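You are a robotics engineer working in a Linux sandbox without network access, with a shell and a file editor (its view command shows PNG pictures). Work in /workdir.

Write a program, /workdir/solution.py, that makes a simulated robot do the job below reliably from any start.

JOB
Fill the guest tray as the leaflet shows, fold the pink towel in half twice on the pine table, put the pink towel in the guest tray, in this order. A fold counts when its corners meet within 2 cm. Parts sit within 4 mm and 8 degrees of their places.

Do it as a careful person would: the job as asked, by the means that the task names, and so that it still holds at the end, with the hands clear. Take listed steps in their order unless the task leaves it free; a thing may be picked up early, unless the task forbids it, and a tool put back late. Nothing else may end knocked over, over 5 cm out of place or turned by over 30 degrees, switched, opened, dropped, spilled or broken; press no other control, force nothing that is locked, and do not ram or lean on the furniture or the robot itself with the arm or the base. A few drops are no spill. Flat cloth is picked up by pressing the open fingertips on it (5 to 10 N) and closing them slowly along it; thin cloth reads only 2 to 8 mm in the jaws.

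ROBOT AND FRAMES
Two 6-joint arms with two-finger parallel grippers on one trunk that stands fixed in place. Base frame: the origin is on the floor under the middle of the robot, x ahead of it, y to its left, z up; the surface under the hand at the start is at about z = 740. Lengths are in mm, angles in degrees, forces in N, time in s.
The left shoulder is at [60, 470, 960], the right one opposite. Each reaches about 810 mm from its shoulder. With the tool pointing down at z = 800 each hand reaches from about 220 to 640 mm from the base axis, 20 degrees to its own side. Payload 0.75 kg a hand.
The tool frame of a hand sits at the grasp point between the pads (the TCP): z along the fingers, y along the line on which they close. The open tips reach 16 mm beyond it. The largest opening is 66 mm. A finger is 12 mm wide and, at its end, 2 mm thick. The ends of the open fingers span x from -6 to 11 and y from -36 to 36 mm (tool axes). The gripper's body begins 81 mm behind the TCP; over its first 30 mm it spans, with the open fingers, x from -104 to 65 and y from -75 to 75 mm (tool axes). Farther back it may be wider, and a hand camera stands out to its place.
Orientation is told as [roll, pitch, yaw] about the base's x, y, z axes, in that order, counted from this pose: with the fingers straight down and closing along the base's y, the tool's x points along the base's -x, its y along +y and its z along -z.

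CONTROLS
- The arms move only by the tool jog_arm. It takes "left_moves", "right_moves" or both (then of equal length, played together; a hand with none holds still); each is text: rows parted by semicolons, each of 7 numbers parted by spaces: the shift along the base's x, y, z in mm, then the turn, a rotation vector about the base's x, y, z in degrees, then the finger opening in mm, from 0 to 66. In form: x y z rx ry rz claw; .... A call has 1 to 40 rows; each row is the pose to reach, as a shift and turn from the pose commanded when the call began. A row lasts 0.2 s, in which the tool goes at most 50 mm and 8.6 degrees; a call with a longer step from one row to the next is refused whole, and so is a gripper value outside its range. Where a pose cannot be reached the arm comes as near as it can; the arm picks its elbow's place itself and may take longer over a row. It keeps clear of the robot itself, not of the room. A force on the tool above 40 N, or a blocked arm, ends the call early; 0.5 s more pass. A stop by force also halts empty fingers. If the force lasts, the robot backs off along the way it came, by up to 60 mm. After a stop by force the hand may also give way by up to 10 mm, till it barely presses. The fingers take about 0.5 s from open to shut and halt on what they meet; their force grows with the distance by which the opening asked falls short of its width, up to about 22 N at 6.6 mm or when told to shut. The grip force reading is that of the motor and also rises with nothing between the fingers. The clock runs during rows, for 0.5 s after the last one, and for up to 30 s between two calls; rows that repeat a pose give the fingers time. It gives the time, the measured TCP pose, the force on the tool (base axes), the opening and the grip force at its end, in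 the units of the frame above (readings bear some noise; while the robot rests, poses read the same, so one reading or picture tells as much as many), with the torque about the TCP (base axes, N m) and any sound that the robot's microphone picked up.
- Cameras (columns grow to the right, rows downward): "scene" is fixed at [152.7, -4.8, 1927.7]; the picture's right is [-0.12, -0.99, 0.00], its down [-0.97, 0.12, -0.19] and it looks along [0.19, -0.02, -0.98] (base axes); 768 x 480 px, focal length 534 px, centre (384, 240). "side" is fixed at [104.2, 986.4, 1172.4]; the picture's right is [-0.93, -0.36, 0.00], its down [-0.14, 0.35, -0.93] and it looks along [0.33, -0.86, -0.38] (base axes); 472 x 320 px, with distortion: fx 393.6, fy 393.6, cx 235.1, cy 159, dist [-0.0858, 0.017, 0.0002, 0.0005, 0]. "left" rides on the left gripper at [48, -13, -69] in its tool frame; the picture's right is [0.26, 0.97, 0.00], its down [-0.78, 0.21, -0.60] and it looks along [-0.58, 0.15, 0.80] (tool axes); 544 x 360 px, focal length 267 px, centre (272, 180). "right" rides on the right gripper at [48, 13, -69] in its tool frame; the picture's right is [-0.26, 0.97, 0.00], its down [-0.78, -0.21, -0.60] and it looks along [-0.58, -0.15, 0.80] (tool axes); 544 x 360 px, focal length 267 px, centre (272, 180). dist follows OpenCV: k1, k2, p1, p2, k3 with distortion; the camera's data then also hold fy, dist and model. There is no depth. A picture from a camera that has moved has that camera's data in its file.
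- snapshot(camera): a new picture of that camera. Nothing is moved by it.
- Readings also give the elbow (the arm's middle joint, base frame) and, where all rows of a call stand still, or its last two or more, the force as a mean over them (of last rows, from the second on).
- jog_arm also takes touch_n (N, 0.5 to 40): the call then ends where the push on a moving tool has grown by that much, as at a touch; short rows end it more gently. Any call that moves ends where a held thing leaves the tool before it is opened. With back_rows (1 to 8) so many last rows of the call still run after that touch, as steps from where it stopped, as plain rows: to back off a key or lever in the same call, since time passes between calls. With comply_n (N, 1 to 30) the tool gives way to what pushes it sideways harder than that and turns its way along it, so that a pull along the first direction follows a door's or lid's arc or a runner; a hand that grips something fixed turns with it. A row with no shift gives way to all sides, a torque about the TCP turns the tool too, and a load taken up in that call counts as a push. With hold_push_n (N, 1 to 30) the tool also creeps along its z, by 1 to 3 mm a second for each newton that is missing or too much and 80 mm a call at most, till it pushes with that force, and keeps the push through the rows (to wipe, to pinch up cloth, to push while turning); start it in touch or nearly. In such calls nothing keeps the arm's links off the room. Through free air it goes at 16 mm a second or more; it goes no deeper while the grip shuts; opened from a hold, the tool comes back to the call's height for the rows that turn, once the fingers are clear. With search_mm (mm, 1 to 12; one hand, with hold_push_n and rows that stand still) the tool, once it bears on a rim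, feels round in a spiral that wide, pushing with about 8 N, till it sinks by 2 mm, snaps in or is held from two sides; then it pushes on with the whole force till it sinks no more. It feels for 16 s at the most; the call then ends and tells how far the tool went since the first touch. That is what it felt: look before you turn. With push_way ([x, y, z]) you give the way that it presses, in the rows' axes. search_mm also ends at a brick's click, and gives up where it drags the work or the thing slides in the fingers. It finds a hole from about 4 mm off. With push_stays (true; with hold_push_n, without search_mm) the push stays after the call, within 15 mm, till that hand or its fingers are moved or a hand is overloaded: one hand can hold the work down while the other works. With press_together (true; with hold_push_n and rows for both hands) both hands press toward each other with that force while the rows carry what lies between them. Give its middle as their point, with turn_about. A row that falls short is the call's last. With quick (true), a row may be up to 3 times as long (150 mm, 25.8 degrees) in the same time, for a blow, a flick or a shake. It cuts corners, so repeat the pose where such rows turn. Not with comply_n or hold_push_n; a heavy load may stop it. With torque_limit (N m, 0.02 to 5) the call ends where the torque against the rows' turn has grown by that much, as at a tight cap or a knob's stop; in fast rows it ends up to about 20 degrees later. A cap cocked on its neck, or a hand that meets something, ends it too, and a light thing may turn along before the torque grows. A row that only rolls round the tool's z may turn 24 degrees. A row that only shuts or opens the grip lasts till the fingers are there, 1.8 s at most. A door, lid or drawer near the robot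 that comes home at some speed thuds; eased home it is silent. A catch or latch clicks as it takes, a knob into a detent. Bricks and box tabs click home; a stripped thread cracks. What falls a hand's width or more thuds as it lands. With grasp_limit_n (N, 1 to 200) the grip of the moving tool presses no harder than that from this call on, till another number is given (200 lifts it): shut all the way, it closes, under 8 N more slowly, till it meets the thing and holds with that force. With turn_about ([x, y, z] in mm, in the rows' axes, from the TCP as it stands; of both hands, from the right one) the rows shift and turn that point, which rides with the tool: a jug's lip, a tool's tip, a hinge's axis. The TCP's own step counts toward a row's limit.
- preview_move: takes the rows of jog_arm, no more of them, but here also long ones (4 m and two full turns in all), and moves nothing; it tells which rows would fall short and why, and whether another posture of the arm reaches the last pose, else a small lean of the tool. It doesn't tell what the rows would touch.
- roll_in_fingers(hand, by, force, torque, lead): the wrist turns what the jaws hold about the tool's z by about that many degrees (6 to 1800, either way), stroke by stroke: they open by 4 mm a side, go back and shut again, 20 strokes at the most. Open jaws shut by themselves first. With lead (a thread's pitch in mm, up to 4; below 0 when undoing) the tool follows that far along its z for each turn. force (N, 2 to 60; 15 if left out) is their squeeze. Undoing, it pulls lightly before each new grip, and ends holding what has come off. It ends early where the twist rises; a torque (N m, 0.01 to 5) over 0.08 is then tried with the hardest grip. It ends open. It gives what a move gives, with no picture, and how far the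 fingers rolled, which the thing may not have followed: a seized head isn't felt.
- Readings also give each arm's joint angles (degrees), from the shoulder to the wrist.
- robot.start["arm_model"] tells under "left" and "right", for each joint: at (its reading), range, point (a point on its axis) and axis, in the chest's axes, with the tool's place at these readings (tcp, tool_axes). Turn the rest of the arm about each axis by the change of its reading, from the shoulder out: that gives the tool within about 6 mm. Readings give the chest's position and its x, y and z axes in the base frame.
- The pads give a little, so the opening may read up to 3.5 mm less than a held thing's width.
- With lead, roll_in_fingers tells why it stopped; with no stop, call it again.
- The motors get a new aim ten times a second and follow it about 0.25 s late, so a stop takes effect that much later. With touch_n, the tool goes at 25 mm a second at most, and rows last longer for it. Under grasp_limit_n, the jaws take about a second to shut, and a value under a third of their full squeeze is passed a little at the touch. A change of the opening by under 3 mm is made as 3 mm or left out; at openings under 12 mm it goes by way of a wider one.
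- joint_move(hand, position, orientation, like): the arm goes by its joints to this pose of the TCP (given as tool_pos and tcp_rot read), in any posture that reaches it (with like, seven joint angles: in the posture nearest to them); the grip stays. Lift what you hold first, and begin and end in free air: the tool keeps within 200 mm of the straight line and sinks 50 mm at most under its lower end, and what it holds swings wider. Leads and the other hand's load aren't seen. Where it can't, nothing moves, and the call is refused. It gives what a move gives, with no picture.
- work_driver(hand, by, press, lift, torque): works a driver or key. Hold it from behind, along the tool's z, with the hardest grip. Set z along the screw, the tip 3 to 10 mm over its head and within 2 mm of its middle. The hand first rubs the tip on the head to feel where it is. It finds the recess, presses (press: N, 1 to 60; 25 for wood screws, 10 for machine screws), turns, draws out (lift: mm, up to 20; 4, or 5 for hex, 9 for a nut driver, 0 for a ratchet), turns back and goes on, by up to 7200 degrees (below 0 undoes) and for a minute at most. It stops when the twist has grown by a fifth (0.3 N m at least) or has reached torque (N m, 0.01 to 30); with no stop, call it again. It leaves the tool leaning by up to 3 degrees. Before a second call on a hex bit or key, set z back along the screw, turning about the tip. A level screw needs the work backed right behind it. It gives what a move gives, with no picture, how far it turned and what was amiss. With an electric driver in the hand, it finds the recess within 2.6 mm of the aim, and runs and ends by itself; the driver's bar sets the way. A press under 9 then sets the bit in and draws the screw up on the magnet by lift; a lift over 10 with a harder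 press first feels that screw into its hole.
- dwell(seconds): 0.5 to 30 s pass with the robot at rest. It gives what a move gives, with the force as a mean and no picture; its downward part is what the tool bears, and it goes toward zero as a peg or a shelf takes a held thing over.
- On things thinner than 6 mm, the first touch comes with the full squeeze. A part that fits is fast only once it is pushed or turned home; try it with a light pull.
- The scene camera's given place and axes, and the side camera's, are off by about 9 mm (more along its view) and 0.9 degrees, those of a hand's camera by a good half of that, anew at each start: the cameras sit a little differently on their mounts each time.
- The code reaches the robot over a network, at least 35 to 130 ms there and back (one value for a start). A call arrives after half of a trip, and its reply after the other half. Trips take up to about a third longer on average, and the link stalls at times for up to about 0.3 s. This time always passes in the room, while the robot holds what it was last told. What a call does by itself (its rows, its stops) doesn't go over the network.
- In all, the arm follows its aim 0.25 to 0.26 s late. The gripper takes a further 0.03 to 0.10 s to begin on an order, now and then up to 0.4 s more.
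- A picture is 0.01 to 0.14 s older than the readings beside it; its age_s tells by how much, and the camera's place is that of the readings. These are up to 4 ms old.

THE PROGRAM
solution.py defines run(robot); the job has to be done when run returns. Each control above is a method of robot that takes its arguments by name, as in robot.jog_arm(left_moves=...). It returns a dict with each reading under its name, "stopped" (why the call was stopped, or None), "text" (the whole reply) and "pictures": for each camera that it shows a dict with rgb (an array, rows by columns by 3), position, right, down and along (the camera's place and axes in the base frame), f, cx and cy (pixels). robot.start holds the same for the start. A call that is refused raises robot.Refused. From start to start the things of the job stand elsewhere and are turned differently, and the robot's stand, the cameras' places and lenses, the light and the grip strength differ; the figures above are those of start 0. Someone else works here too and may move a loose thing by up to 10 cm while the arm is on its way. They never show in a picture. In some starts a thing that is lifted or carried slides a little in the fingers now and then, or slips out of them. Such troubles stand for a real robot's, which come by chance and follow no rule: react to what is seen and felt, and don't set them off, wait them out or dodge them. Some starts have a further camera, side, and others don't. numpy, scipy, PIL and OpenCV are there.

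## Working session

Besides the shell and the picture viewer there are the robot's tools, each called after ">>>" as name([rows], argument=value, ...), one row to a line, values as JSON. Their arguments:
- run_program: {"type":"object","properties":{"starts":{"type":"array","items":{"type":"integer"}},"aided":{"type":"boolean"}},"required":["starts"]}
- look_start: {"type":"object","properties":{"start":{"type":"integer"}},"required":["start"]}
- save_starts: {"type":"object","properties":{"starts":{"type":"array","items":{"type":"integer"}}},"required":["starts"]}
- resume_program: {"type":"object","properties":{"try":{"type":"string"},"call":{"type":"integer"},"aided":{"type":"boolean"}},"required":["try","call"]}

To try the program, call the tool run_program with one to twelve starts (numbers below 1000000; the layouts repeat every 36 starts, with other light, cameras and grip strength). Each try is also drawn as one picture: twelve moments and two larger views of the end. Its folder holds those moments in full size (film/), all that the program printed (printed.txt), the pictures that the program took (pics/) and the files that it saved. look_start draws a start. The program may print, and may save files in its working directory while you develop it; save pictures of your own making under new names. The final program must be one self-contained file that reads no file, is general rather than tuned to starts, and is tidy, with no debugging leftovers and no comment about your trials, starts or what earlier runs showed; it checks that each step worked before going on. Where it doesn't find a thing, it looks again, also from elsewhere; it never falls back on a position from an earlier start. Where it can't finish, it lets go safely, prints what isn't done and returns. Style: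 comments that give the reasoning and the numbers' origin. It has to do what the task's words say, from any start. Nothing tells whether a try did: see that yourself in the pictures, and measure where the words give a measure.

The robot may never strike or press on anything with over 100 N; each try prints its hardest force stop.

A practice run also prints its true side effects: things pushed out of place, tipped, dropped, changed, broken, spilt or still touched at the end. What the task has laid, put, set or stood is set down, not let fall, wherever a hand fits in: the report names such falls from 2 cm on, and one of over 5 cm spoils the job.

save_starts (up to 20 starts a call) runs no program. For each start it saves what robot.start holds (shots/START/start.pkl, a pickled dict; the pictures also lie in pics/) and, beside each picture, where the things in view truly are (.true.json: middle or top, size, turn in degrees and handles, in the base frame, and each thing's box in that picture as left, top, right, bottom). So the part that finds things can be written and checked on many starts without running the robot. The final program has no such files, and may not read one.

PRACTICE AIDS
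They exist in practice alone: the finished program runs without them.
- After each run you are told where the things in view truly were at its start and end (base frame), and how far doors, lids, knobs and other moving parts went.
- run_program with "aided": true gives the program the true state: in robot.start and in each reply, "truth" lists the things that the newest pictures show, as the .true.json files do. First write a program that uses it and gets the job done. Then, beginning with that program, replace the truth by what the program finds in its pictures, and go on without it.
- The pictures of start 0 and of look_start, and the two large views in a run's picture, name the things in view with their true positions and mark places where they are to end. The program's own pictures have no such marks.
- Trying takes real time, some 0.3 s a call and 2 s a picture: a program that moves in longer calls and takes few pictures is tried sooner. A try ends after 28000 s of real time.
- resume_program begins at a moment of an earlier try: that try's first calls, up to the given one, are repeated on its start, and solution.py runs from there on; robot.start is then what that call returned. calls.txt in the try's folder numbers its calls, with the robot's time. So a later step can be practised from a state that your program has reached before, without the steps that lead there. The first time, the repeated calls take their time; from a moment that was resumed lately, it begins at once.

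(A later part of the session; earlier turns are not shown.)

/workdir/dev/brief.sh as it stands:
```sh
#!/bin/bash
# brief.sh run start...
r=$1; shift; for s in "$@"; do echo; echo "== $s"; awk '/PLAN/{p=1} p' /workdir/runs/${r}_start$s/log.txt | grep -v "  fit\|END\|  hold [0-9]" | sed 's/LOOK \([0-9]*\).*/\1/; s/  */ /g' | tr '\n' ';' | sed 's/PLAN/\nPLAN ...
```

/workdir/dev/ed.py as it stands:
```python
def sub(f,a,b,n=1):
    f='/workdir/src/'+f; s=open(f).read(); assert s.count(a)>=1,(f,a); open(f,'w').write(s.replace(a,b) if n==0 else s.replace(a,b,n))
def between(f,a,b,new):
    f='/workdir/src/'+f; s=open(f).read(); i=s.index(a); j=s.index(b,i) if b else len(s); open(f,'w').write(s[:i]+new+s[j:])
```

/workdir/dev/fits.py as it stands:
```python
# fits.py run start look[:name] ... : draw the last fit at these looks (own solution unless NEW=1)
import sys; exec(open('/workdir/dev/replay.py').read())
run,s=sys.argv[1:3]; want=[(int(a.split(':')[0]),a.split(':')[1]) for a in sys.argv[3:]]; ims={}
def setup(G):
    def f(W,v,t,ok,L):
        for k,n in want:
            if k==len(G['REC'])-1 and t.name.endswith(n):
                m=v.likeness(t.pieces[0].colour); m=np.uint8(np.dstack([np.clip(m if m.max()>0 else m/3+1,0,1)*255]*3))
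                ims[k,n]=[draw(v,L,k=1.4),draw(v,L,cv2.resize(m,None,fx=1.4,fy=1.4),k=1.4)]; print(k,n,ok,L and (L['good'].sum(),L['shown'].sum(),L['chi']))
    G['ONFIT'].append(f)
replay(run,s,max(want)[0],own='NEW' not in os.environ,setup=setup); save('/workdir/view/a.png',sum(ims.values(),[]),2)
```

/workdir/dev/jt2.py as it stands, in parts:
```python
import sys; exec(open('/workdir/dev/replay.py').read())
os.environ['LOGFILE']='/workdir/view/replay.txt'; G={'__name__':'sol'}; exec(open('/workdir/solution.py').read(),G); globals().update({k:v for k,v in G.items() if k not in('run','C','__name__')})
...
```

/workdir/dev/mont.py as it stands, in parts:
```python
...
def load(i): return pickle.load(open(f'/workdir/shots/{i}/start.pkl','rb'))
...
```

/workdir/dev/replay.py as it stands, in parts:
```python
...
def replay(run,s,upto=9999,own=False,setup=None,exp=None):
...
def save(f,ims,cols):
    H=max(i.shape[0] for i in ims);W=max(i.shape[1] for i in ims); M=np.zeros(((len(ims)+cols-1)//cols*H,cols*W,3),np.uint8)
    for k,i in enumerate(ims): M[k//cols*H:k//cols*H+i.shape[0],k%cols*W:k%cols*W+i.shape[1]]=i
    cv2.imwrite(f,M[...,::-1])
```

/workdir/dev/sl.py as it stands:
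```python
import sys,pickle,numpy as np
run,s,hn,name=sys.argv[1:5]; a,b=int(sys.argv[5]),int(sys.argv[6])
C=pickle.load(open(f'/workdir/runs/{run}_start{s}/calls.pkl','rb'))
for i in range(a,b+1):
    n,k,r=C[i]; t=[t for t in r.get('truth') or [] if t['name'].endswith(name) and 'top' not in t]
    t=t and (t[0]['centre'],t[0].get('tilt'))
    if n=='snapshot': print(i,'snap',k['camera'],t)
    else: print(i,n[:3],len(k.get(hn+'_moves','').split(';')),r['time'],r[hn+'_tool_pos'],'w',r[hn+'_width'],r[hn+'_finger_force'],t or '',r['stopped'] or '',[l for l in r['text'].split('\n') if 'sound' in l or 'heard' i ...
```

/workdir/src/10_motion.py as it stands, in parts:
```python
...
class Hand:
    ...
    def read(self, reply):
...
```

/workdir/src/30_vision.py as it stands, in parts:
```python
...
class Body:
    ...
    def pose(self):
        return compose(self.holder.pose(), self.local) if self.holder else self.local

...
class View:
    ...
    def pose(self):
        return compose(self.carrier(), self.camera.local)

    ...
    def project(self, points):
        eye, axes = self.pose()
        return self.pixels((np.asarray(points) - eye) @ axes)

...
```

>>> run_program(starts=[0,1,2,3,8,19,5,11], aided=true)

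```text
start 0: the program ran to its end; ended at 356 s after 245 calls; force stops 1, the hardest at 40 N; side effects: none; picture: runs/015_start0/film.png
truly, at the start (base frame, mm): soap dish middle [553.0, 412.0, 750.0], turned -57.0 degrees; guest soap middle [324.0, 491.0, 752.0], turned -140.0 degrees; tumbler middle [402.0, 358.0, 784.0], turned -111.0 degrees; guest lotion middle [524.0, 261.0, 780.0], turned 113.0 degrees; guest shampoo middle [289.0, 252.0, 780.0], turned 27.0 degrees; pink towel middle [425.0, 7.0, 761.0], its own corners [[326.0, -53.0, 743.0], [418.0, -70.0, 750.0], [562.0, -88.0, 743.0], [343.0, -20.0, 802.0]], 28% lying open; pine table top [565.0, -50.0, 740.0], turned -90.0 degrees; guest tray top [395.0, -288.0, 745.0], turned -90.0 degrees; guest tray middle [395.0, -335.0, 752.0], turned -90.0 degrees
truly, at the end (base frame, mm): soap dish middle [317.0, -431.0, 755.0], turned 90.0 degrees; guest soap middle [317.0, -431.0, 761.0], turned 91.0 degrees; tumbler middle [487.0, -432.0, 789.0], turned 132.0 degrees; guest lotion middle [407.0, -407.0, 784.0], turned 54.0 degrees; guest shampoo middle [407.0, -451.0, 784.0], turned -63.0 degrees; pink towel middle [425.0, 7.0, 761.0], its own corners [[326.0, -53.0, 743.0], [418.0, -70.0, 750.0], [562.0, -88.0, 743.0], [343.0, -20.0, 802.0]], 28% lying open; pine table top [565.0, -50.0, 740.0], turned -90.0 degrees; guest tray top [396.0, -287.0, 745.0], turned -90.0 degrees; guest tray middle [396.0, -334.0, 752.0], turned -90.0 degrees
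time 355.8

start 1: the program ran to its end; ended at 355 s after 224 calls; force stops 0; side effects: none; picture: runs/015_start1/film.png
truly, at the start (base frame, mm): soap dish middle [330.0, 393.0, 750.0], turned 160.0 degrees; guest soap middle [630.0, 375.0, 752.0], turned 109.0 degrees; tumbler middle [612.0, 119.0, 784.0], turned 130.0 degrees; guest lotion middle [288.0, 227.0, 780.0], turned -5.0 degrees; guest shampoo middle [355.0, 212.0, 780.0], turned 168.0 degrees; pink towel middle [447.0, -31.0, 760.0], its own corners [[339.0, -60.0, 743.0], [439.0, -106.0, 743.0], [590.0, -128.0, 743.0], [355.0, -52.0, 793.0]], 28% lying open; pine table top [615.0, -100.0, 740.0], turned -90.0 degrees; guest tray top [445.0, -338.0, 745.0], turned -90.0 degrees; guest tray middle [445.0, -385.0, 752.0], turned -90.0 degrees
truly, at the end (base frame, mm): soap dish middle [367.0, -484.0, 755.0], turned 91.0 degrees; guest soap middle [367.0, -485.0, 761.0], turned -90.0 degrees; tumbler middle [537.0, -483.0, 789.0], turned 43.0 degrees; guest lotion middle [458.0, -463.0, 784.0], turned -85.0 degrees; guest shampoo middle [460.0, -504.0, 784.0], turned 98.0 degrees; pink towel middle [447.0, -31.0, 760.0], its own corners [[339.0, -60.0, 743.0], [439.0, -106.0, 743.0], [590.0, -128.0, 743.0], [355.0, -52.0, 793.0]], 28% lying open; pine table top [615.0, -100.0, 740.0], turned -90.0 degrees; guest tray top [445.0, -341.0, 745.0], turned -90.0 degrees; guest tray middle [445.0, -388.0, 752.0], turned -90.0 degrees
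time 354.1

start 2: the program ran to its end; ended at 272 s after 176 calls; force stops 0; side effects: none; picture: runs/015_start2/film.png
truly, at the start (base frame, mm): soap dish middle [579.0, 332.0, 750.0], turned 101.0 degrees; guest soap middle [470.0, 318.0, 752.0], turned -23.0 degrees; tumbler middle [351.0, 276.0, 784.0], turned -65.0 degrees; guest lotion middle [641.0, 166.0, 780.0], turned -140.0 degrees; guest shampoo middle [705.0, 189.0, 780.0], turned -28.0 degrees; pink towel middle [450.0, 8.0, 763.0], its own corners [[340.0, -23.0, 743.0], [440.0, -69.0, 743.0], [593.0, -93.0, 743.0], [356.0, -8.0, 791.0]], 26% lying open; pine table top [565.0, -50.0, 740.0], turned -90.0 degrees; guest tray top [395.0, -288.0, 745.0], turned -90.0 degrees; guest tray middle [395.0, -335.0, 752.0], turned -90.0 degrees
truly, at the end (base frame, mm): soap dish middle [317.0, -429.0, 755.0], turned -89.0 degrees; guest soap middle [317.0, -430.0, 761.0], turned 90.0 degrees; tumbler middle [484.0, -431.0, 789.0], turned -87.0 degrees; guest lotion middle [324.0, 219.0, 780.0], turned 173.0 degrees; guest shampoo middle [494.0, 216.0, 755.0], turned 26.0 degrees; pink towel middle [450.0, 8.0, 763.0], its own corners [[340.0, -23.0, 743.0], [440.0, -69.0, 743.0], [593.0, -93.0, 743.0], [356.0, -8.0, 791.0]], 26% lying open; pine table top [565.0, -50.0, 740.0], turned -90.0 degrees; guest tray top [395.0, -288.0, 745.0], turned -90.0 degrees; guest tray middle [395.0, -335.0, 752.0], turned -90.0 degrees
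FAILED the left hand fell short of its aim

start 3: the program ran to its end; ended at 403 s after 296 calls; force stops 0; side effects: none; picture: runs/015_start3/film.png
truly, at the start (base frame, mm): soap dish middle [626.0, 257.0, 750.0], turned 169.0 degrees; guest soap middle [342.0, 129.0, 752.0], turned 140.0 degrees; tumbler middle [400.0, 285.0, 784.0], turned -171.0 degrees; guest lotion middle [578.0, 171.0, 780.0], turned 19.0 degrees; guest shampoo middle [442.0, 390.0, 780.0], turned 36.0 degrees; pink towel middle [508.0, -75.0, 761.0], its own corners [[404.0, -126.0, 743.0], [497.0, -150.0, 748.0], [650.0, -168.0, 743.0], [432.0, -102.0, 803.0]], 28% lying open; pine table top [615.0, -150.0, 740.0], turned -90.0 degrees; guest tray top [445.0, -388.0, 745.0], turned -90.0 degrees
truly, at the end (base frame, mm): soap dish middle [371.0, -534.0, 755.0], turned 90.0 degrees; guest soap middle [371.0, -533.0, 761.0], turned 90.0 degrees; tumbler middle [537.0, -531.0, 789.0], turned 103.0 degrees; guest lotion middle [460.0, -513.0, 784.0], turned 18.0 degrees; guest shampoo middle [460.0, -555.0, 784.0], turned -43.0 degrees; pink towel middle [508.0, -75.0, 761.0], its own corners [[404.0, -126.0, 743.0], [497.0, -150.0, 748.0], [650.0, -168.0, 743.0], [432.0, -102.0, 803.0]], 28% lying open; pine table top [615.0, -150.0, 740.0], turned -90.0 degrees; guest tray top [447.0, -390.0, 745.0], turned -90.0 degrees; guest tray middle [447.0, -437.0, 752.0], turned -90.0 degrees
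time 402.5

start 8: the program ran to its end; ended at 470 s after 344 calls; force stops 0; side effects: none; picture: runs/015_start8/film.png
truly, at the start (base frame, mm): soap dish middle [556.0, 274.0, 750.0], turned -5.0 degrees; guest soap middle [486.0, 82.0, 752.0], turned -83.0 degrees; tumbler middle [408.0, 173.0, 784.0], turned 67.0 degrees; guest lotion middle [572.0, 44.0, 780.0], turned 13.0 degrees; guest shampoo middle [663.0, 209.0, 780.0], turned 106.0 degrees; pink towel middle [423.0, -109.0, 762.0], its own corners [[310.0, -150.0, 743.0], [410.0, -184.0, 743.0], [566.0, -193.0, 743.0], [328.0, -137.0, 783.0]], 29% lying open; pine table top [565.0, -150.0, 740.0], turned -90.0 degrees; guest tray top [395.0, -388.0, 745.0], turned -90.0 degrees; guest tray middle [395.0, -435.0, 752.0], turned -90.0 degrees
truly, at the end (base frame, mm): soap dish middle [316.0, -533.0, 755.0], turned -90.0 degrees; guest soap middle [316.0, -533.0, 761.0], turned 90.0 degrees; tumbler middle [485.0, -533.0, 789.0], turned -40.0 degrees; guest lotion middle [408.0, -514.0, 784.0], turned -5.0 degrees; guest shampoo middle [407.0, -554.0, 784.0], turned -10.0 degrees; pink towel middle [423.0, -109.0, 762.0], its own corners [[310.0, -150.0, 743.0], [410.0, -184.0, 743.0], [566.0, -193.0, 743.0], [328.0, -137.0, 783.0]], 29% lying open; pine table top [565.0, -150.0, 740.0], turned -90.0 degrees; guest tray top [394.0, -391.0, 745.0], turned -90.0 degrees; guest tray middle [395.0, -438.0, 752.0], turned -90.0 degrees
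time 469.5

start 19: the program ran to its end; ended at 394 s after 284 calls; force stops 0; side effects: none; picture: runs/015_start19/film.png
truly, at the start (base frame, mm): soap dish middle [745.0, 307.0, 750.0], turned 26.0 degrees; guest soap middle [507.0, 456.0, 752.0], turned -106.0 degrees; tumbler middle [296.0, 244.0, 784.0], turned 37.0 degrees; guest lotion middle [680.0, 153.0, 780.0], turned 63.0 degrees; guest shampoo middle [328.0, 381.0, 780.0], turned -128.0 degrees; pink towel middle [371.0, 58.0, 759.0], its own corners [[262.0, 54.0, 743.0], [348.0, -17.0, 743.0], [503.0, -65.0, 743.0], [282.0, 63.0, 801.0]], 27% lying open; pine table top [565.0, 0.0, 740.0], turned -90.0 degrees; guest tray top [395.0, -238.0, 745.0], turned -90.0 degrees; guest tray middle [395.0, -285.0, 752.0], turned -90.0 degrees
truly, at the end (base frame, mm): soap dish middle [317.0, -380.0, 755.0], turned 90.0 degrees; guest soap middle [317.0, -380.0, 761.0], turned 90.0 degrees; tumbler middle [484.0, -381.0, 789.0], turned -36.0 degrees; guest lotion middle [407.0, -359.0, 784.0], turned 70.0 degrees; guest shampoo middle [408.0, -401.0, 784.0], turned 117.0 degrees; pink towel middle [371.0, 58.0, 759.0], its own corners [[262.0, 54.0, 743.0], [348.0, -17.0, 743.0], [503.0, -65.0, 743.0], [282.0, 63.0, 801.0]], 27% lying open; pine table top [565.0, 0.0, 740.0], turned -90.0 degrees; guest tray top [395.0, -238.0, 745.0], turned -90.0 degrees
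time 393.2

start 5: the program ran to its end; ended at 368 s after 245 calls; force stops 0; side effects: none; picture: runs/015_start5/film.png
truly, at the start (base frame, mm): soap dish middle [629.0, 181.0, 750.0], turned -174.0 degrees; guest soap middle [623.0, 337.0, 752.0], turned -73.0 degrees; tumbler middle [321.0, 230.0, 784.0], turned -91.0 degrees; guest lotion middle [479.0, 402.0, 780.0], turned 109.0 degrees; guest shampoo middle [409.0, 269.0, 780.0], turned -113.0 degrees; pink towel middle [485.0, 70.0, 759.0], its own corners [[375.0, 100.0, 743.0], [451.0, 11.0, 743.0], [609.0, -58.0, 743.0], [384.0, 71.0, 787.0]], 29% lying open; pine table top [615.0, 0.0, 740.0], turned -90.0 degrees; guest tray top [445.0, -238.0, 745.0], turned -90.0 degrees; guest tray middle [445.0, -285.0, 752.0], turned -90.0 degrees
truly, at the end (base frame, mm): soap dish middle [369.0, -380.0, 755.0], turned -90.0 degrees; guest soap middle [369.0, -380.0, 761.0], turned 89.0 degrees; tumbler middle [535.0, -381.0, 789.0], turned -37.0 degrees; guest lotion middle [458.0, -359.0, 784.0], turned 76.0 degrees; guest shampoo middle [458.0, -402.0, 784.0], turned 165.0 degrees; pink towel middle [485.0, 70.0, 759.0], its own corners [[375.0, 100.0, 743.0], [451.0, 11.0, 743.0], [609.0, -58.0, 743.0], [384.0, 71.0, 787.0]], 29% lying open; pine table top [615.0, 0.0, 740.0], turned -90.0 degrees; guest tray top [445.0, -238.0, 745.0], turned -90.0 degrees
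time 367.1

start 11: the program ran to its end; ended at 626 s after 396 calls; force stops 0; side effects: none; picture: runs/015_start11/film.png
truly, at the start (base frame, mm): soap dish middle [422.0, 241.0, 750.0], turned -94.0 degrees; guest soap middle [464.0, 489.0, 752.0], turned 149.0 degrees; tumbler middle [542.0, 189.0, 784.0], turned -94.0 degrees; guest lotion middle [351.0, 309.0, 780.0], turned 138.0 degrees; guest shampoo middle [559.0, 289.0, 780.0], turned 134.0 degrees; pink towel middle [459.0, -15.0, 762.0], its own corners [[350.0, -48.0, 743.0], [449.0, -90.0, 743.0], [609.0, -107.0, 743.0], [364.0, -36.0, 792.0]], 28% lying open; pine table top [565.0, -50.0, 740.0], turned -90.0 degrees; guest tray top [395.0, -288.0, 745.0], turned -90.0 degrees; guest tray middle [395.0, -335.0, 752.0], turned -90.0 degrees
truly, at the end (base frame, mm): soap dish middle [319.0, -431.0, 755.0], turned 90.0 degrees; guest soap middle [318.0, -431.0, 761.0], turned -90.0 degrees; tumbler middle [485.0, -430.0, 789.0], turned 178.0 degrees; guest lotion middle [351.0, 309.0, 780.0], turned 138.0 degrees; guest shampoo middle [244.0, -144.0, 780.0], turned 69.0 degrees; pink towel middle [459.0, -15.0, 762.0], its own corners [[350.0, -48.0, 743.0], [449.0, -90.0, 743.0], [609.0, -107.0, 743.0], [364.0, -36.0, 792.0]], 28% lying open; pine table top [565.0, -50.0, 740.0], turned -90.0 degrees; guest tray top [395.0, -288.0, 745.0], turned -90.0 degrees; guest tray middle [395.0, -335.0, 752.0], turned -90.0 degrees
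FAILED the guest shampoo is not in its place: the guest shampoo does not show in the hand
```

```bash
cd /workdir; python3 dev/endcheck.py 015
```

```text
start0  dish 1/0  bler 2/0  mpoo 1/0  tion 2/0  soap 0.0/0/1deg  tray moved 1  plans  12  fails  2  t  355.8
start1  dish 0/0  bler 2/0  mpoo 3/0  tion 1/0  soap 1.0/0/-1deg  tray moved 3  plans  10  fails  0  t  354.1
start2  dish 2/0  bler 1/0  mpoo 674/-29  tion 634/-4  soap 1.0/0/-1deg  tray moved 0  plans  8  fails  3  t  271.5
start3  dish 2/0  bler 2/0  mpoo 1/0  tion 2/0  soap 1.0/0/0deg  tray moved 3  plans  12  fails  1  t  402.5
start5  dish 2/0  bler 0/0  mpoo 1/0  tion 1/0  soap 0.0/0/-1deg  tray moved 0  plans  11  fails  1  t  367.1
start8  dish 1/0  bler 1/0  mpoo 2/0  tion 2/0  soap 0.0/0/0deg  tray moved 3  plans  14  fails  1  t  469.5
start11  dish 2/0  bler 1/0  mpoo 349/-4  tion 721/-4  soap 1.0/0/0deg  tray moved 0  plans  20  fails  14  t  625.4
start19  dish 1/0  bler 1/0  mpoo 2/0  tion 0/0  soap 0.0/0/0deg  tray moved 0  plans  14  fails  2  t  393.2
```

```bash
cd /workdir
dev/brief.sh 015 0 2 3 5 8 19 | grep "==\|FAILED\|STOP\|UNSEEN\|LYING\|down.*down\|unseen"; dev/brief.sh 015 11 | sed -n '8,11p'
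```

```text
== 0
PLAN soap dish right tilt 0 w 56 spot None ;22; above [-0.2 -0. 9.5];23; down [-0.4 0.1 0.3] 0.0;STOP stopped in row 1 (right hand): the force on the tool passed its limit at 40 N (the readings are from after the stop); the commanded pose is now the measured one;24; released [-0.7 -0. -0.6];26;
PLAN tumbler right tilt 0 w 56 spot None ;49;FAILED the tumbler is not where it was;50;
PLAN guest shampoo right tilt 0 w 30 spot None ;69; hold unseen 28.7;FAILED the guest shampoo does not show in the hand;72;
== 2
PLAN guest shampoo left tilt 40 w 30 spot [260. -60. 740.] ;65;FAILED the left hand fell short of its aim;FAILED aside the left hand fell short of its aim;FAILED the left hand fell short of its aim;
== 3
PLAN tumbler right tilt 0 w 56 spot None ;53; above [-0. 1. 9.8];54; down [4.2 0.1 7.6] 0.0;55; above [0.5 1.4 9.8];56; down [-0.6 1.3 8.2] 0.0;57; above [-2.3 0.4 10. ];58; down [-1.5 0.2 8.7] 0.0;59; above [ 2.5 -0.3 9.8];60; down [4.7 0.1 8.5] 0.0;61; above [0.7 1.1 9. ];62; down [3.7 1.3 8.5] 0.0;63; above [-1.4 -1. 10.1];64; down [ 0.7 -2.3 1.9] 0.0;65; released [-1.6 -1.7 2.5];67;
PLAN guest shampoo right tilt 0 w 30 spot None ;86; above [ 0.1 -0.2 10. ];87; hold unseen 28.4;FAILED the guest shampoo does not show in the hand;90;
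== 5
PLAN guest lotion right tilt 16 w 30 spot None ;82;FAILED the tray is not where it was;85;
== 8
PLAN tumbler right tilt 0 w 56 spot None ;69; above [-0.9 -0.1 9.5];70; down [ 2.5 -1.4 2.6] 0.0;71; above [ 0.4 -0.5 10.3];72; down [ 1.6 -0.4 2.7] 0.0;73; above [-2. 0.3 9. ];74; down [ 1.6 -0.2 2.2] 0.0;75; released [4.1 1. 3.9];76;
PLAN guest lotion right tilt 16 w 30 spot None ;112; above [ 2.2 -2.4 11.1];113; hold unseen 25.7;FAILED the guest lotion does not show in the hand;114; hold unseen 24.2;116;
== 19
PLAN soap dish left tilt 48 w 3.2 spot [316. -64. 740.] ;14; hold unseen 3.1;15; hold unseen 3.1;17;
PLAN guest soap right tilt 0 w 40 spot None ;35;STOP stopped in row 14 (right hand): the held thing left the tool; the commanded pose is now the measured one;FAILED stopped in row 14 (right hand): the held thing left the tool; the commanded pose is now the measured one;36;
PLAN tumbler right tilt 0 w 56 spot None ;70;STOP stopped in row 4 (right hand): the held thing left the tool; the commanded pose is now the measured one;FAILED stopped in row 4 (right hand): the held thing left the tool; the commanded pose is now the measured one;71;
PLAN tumbler left tilt 8 w 56 spot [272. -8. 740.] ;47;
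PLAN tumbler right tilt 0 w 56 spot None ;52; above [-0.6 -0.3 9.4];53; down [ 1.6 -0.1 0.8] 0.0;54; released [0.3 0.4 1.2];56;
PLAN guest shampoo left tilt 0 w 30 spot [256. -16. 740.] ;62;
PLAN guest shampoo right tilt 0 w 30 spot None ;66; hold unseen 28.3;FAILED the guest shampoo does not show in the hand;69;
```

```bash
cd /workdir && python3 dev/fits.py 015 11 66:shampoo && cp view/a.png view/b.png && python3 dev/fits.py 015 0 49:tumbler 69:shampoo && python3 -c "
import cv2,numpy as np
a=np.vstack([cv2.imread('view/b.png'),cv2.imread('view/a.png')]); cv2.imwrite('view/a.png',cv2.resize(a,None,fx=.8,fy=.8,interpolation=cv2.INTER_AREA))"; python3 dev/sl.py 015 2 left shampoo 168 175; python3 dev/sl.py 015 0 right dish 55 66
```

```text
66 shampoo False (np.int64(22), np.int64(37), np.float64(0.27766559682791714))
66 shampoo False (np.int64(21), np.int64(37), np.float64(0.053137108768395086))
49 tumbler False None
49 tumbler False (np.int64(27), np.int64(27), np.float64(0.06320727772306974))
49 tumbler False (np.int64(27), np.int64(27), np.float64(0.3443855183671714))
69 shampoo False (np.int64(29), np.int64(51), np.float64(0.37303643915935064))
69 shampoo False (np.int64(31), np.int64(51), np.float64(0.06410708349797335))
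168 jog 6 252.2 [698.4, 185.3, 798.4] w 56.5 0.1 ([705.0, 189.0, 780.0], 0)  []
169 jog 6 254.0 [701.9, 181.6, 806.4] w 56.5 0.2 ([705.0, 189.0, 780.0], 0)  []
170 jog 4 255.6 [702.6, 180.8, 805.0] w 28.3 22.6 ([705.0, 188.0, 780.0], 0)  []
171 jog 2 256.6 [701.3, 180.8, 819.4] w 28.3 22.3 ([704.0, 188.0, 794.0], 0)  []
172 snap left ([704.0, 188.0, 794.0], 0)
173 jog 31 262.6 [343.9, 117.5, 828.0] w 28.3 21.7 ([355.0, 117.0, 811.0], 1)  []
174 jog 14 265.7 [450.9, 276.6, 843.3] w 28.3 22.6 ([463.0, 279.0, 825.0], 3)  []
175 jog 1 266.7 [450.5, 276.7, 843.0] w 40.3 0.0 ([494.0, 216.0, 755.0], 90)  []
55 jog 4 83.9 [324.6, -433.6, 810.7] w 65.5 0.0 ([317.0, -430.0, 755.0], 0)  []
56 snap right ([317.0, -430.0, 755.0], 0)
57 jog 10 86.9 [238.5, -622.4, 1021.0] w 65.5 0.0 ([317.0, -430.0, 755.0], 0)  []
58 snap scene ([317.0, -430.0, 755.0], 0)
59 snap scene ([317.0, -430.0, 755.0], 0)
60 jog 1 90.9 [238.9, -623.2, 1022.0] w 65.5 0.2 ([317.0, -430.0, 755.0], 0)  []
61 snap left ([317.0, -430.0, 755.0], 0)
62 jog 1 92.7 [239.0, -623.4, 1022.2] w 65.5 0.0 ([317.0, -430.0, 755.0], 0)  []
63 snap left ([317.0, -430.0, 755.0], 0)
64 jog 1 94.0 [239.0, -623.5, 1022.3] w 65.5 0.1 ([317.0, -430.0, 755.0], 0)  []
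65 jog 1 96.1 [239.0, -623.7, 1022.5] w 65.5 0.1 ([317.0, -430.0, 755.0], 0)  []
66 jog 1 97.0 [239.1, -623.7, 1022.5] w 65.5 0.0 ([317.0, -430.0, 755.0], 0)  []
```

View /workdir/view/a.png

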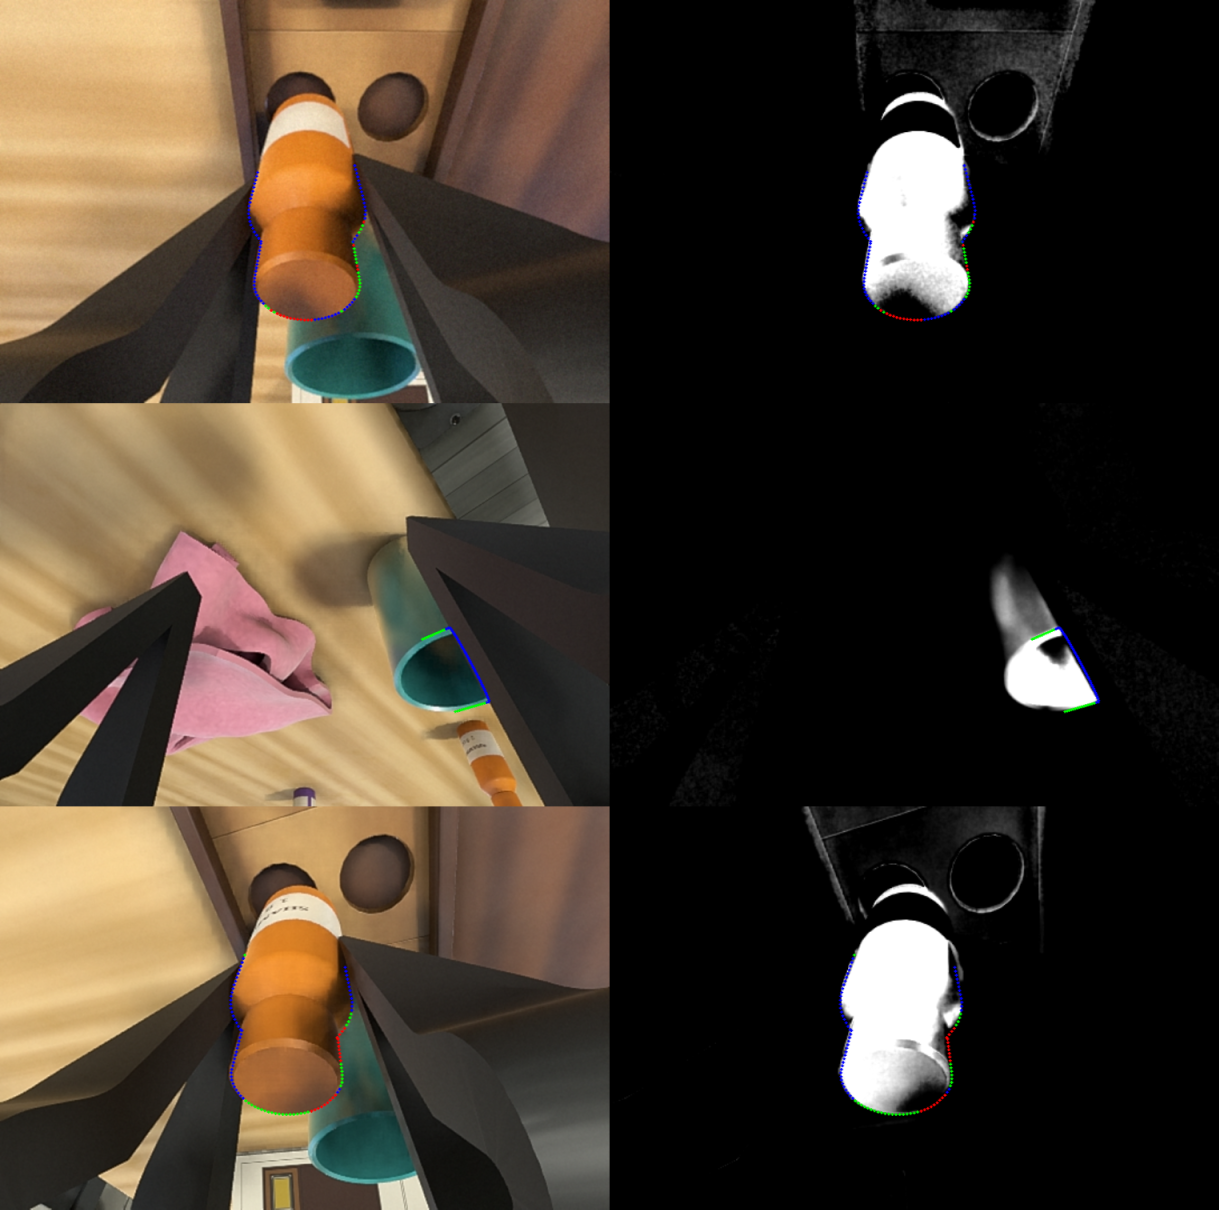

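```bash
cd /workdir && python3 - <<'EOF'
import pickle,numpy as np
C=pickle.load(open('runs/015_start2/calls.pkl','rb'))
for i in (171,173,174):
    print(i,C[i][2]['text'][:700].replace('\n',' | ')); R=C[i][1]['left_moves'].split(';'); print([' '.join('%.0f'%float(v) for v in r.split()[:6]) for r in R[::3]+R[-1:]])
C=pickle.load(open('runs/015_start0/calls.pkl','rb'))
for i in range(48,56):
    r=C[i][2]
    if C[i][0]!='snapshot': print(i,r['right_tool_pos'],r['right_contact_force'],r['right_width'],r['stopped'],C[i][1]['right_moves'][-60:])
EOF
```

```text
171 time: 256.6 | left_tool_pos: [701.3, 180.8, 819.4] | left_tcp_rot: [2.9, -41.5, -33.4] | left_contact_force: [-1.3, 0.4, -4.7] | left_ft_torque: [-0.1, -0.18, 0.05] | left_width: 28.3 | left_finger_force: 22.3 | left_joint angles: [23.2, 58.7, 0.0, 50.0, 7.7, 30.1, -14.4] | left_elbow: [324.0, 357.0, 1065.2] | right_tool_pos: [227.8, -623.5, 1023.8] | right_tcp_rot: [0.5, -0.9, -21.0] | right_contact_force: [-0.2, 0.6, -0.2] | right_ft_torque: [0.01, -0.04, -0.02] | right_width: 64.3 | right_finger_force: 0.0 | right_joint angles: [-43.1, -25.0, 0.0, 121.5, 0.8, 82.9, -22.3] | right_elbow: [7.1, -419.9, 1256.9] | left joints allow a turn about the tool's z of: [160.0, -190.0] | chest position: [0.1, -0.0, 960.1] | chest axes: [[
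['4 -2 42 -1 -2 -0', '4 -2 49 -1 -2 0']
173 time: 262.6 | left_tool_pos: [343.9, 117.5, 828.0] | left_tcp_rot: [1.3, -39.5, -54.0] | left_contact_force: [-3.0, 5.4, 1.9] | left_ft_torque: [-0.15, -0.11, -0.06] | left_width: 28.3 | left_finger_force: 21.7 | left_joint angles: [50.8, 18.4, 0.0, 126.0, 169.2, 3.9, -171.7] | left_elbow: [155.0, 353.0, 1225.9] | left hand out of reach, approached as far as the arm can: row 22 (row 22: joint 4, 6 at its end (1 is at the shoulder); short by 16.0 mm and 1.0 degrees) | right_tool_pos: [227.8, -623.6, 1023.9] | right_tcp_rot: [0.5, -0.9, -21.0] | right_contact_force: [0.3, -0.7, 0.4] | right_ft_torque: [0.01, -0.06, 0.0] | right_width: 64.3 | right_finger_force: 0.0 | right_joint angles: [-43.1, -25.0, 0.0, 121.4, 0.8, 82.9, 
['-1 1 16 0 0 0', '-68 50 -2 1 1 -3', '-131 100 -12 2 2 -7', '-197 146 -20 3 3 -11', '-252 154 -26 3 4 -14', '-291 79 -26 3 4 -16', '-326 0 -34 3 5 -19', '-370 -78 -33 2 5 -22', '-410 -158 -28 0 4 -25', '-448 -233 -25 -0 3 -27', '-466 -252 -47 0 4 -28', '-466 -252 -47 0 4 -28']
174 time: 265.7 | left_tool_pos: [450.9, 276.6, 843.3] | left_tcp_rot: [-0.4, -40.7, -26.4] | left_contact_force: [3.2, 0.2, -1.2] | left_ft_torque: [-0.09, -0.18, -0.05] | left_width: 28.3 | left_finger_force: 22.6 | left_joint angles: [26.0, 13.8, 0.0, 130.1, 172.5, 4.6, -172.9] | left_elbow: [176.1, 412.9, 1237.1] | left hand out of reach, approached as far as the arm can: row 9 (row 9: joint 4, 6 at its end (1 is at the shoulder); short by 2.0 mm and 6.0 degrees) | right_tool_pos: [227.9, -623.6, 1024.0] | right_tcp_rot: [0.5, -0.9, -21.0] | right_contact_force: [0.6, -0.9, -0.1] | right_ft_torque: [-0.01, 0.0, -0.02] | right_width: 64.3 | right_finger_force: 0.1 | right_joint angles: [-43.1, -25.0, 0.0, 121.4, 0.8, 83.0, 
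['25 42 6 -0 -0 1', '98 167 25 -1 -1 4', '103 161 16 -1 -1 21', '104 160 18 -1 -1 38', '102 166 1 -1 -1 49', '101 166 -4 -1 -0 49']
49 [317.9, -432.6, 776.0] [0.3, 0.3, 2.9] 55.3 None 0.016 0.000; -0.812 -2.611 -23.961 -0.700 0.459 -0.056 0.000
51 [319.1, -432.0, 777.1] [2.0, 0.6, 2.7] 55.3 None 430 -0.118 0.000; 1.213 0.709 1.561 0.060 0.421 -0.133 0.000
52 [319.1, -432.4, 768.2] [-6.8, -2.2, 21.3] 55.3 None 0 0.018 0.000; 0.238 0.061 -11.968 0.113 -0.143 -0.250 0.000
54 [319.7, -434.6, 768.5] [-0.7, 3.8, 8.3] 64.2 stopped in row 1 (right hand): the force on the tool passed its limit at 40 N (the readings are from after the stop); the commanded pose is now the measured one 0.000 0.000 0.000 0.000 0.000 0.000 65.300
55 [324.6, -433.6, 810.7] [-0.8, -0.7, -3.8] 65.5 None 5 0.792 65.300; 9.145 0.598 48.535 0.802 -1.937 0.868 65.300
```

```bash
cd /workdir && cat > dev/t20.py <<'EOF'
exec(open('/workdir/dev/replay.py').read())
ims=[]
def setup(G):
    def f(W,v,t,ok,L):
        k=len(G['REC'])-1
        if k in LOOKS and t.name.endswith(NAME) and ok:
            p,A=t.pose(); im=cv2.resize(v.rgb,None,fx=3,fy=3,interpolation=cv2.INTER_CUBIC)
            for z,r in RINGS:
                for u in v.project(G['ring'](z,r)@A.T+p): cv2.circle(im,tuple(np.int32((u+.5)*3)),1,(0,255,0) if z else (255,0,0),-1)
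            c=np.int32(v.project(p+A[:,2]*25)*3); im=cv2.copyMakeBorder(im,250,250,250,250,0); ims.append(im[c[1]:c[1]+500,c[0]:c[0]+500])
    G['ONFIT'].append(f)
NAME='shampoo'; RINGS=[(0,15),(10,15),(38,15)]; LOOKS=(57,58,63,64,65); replay('015',11,65,own=True,setup=setup)
NAME='tumbler'; RINGS=[(0,27),(87.5,28)]; LOOKS=(48,49,51,52); replay('015',11,53,own=True,setup=setup)
save('/workdir/view/a.png',ims,3)
EOF
python3 dev/t20.py
```

```text
(no output)
```

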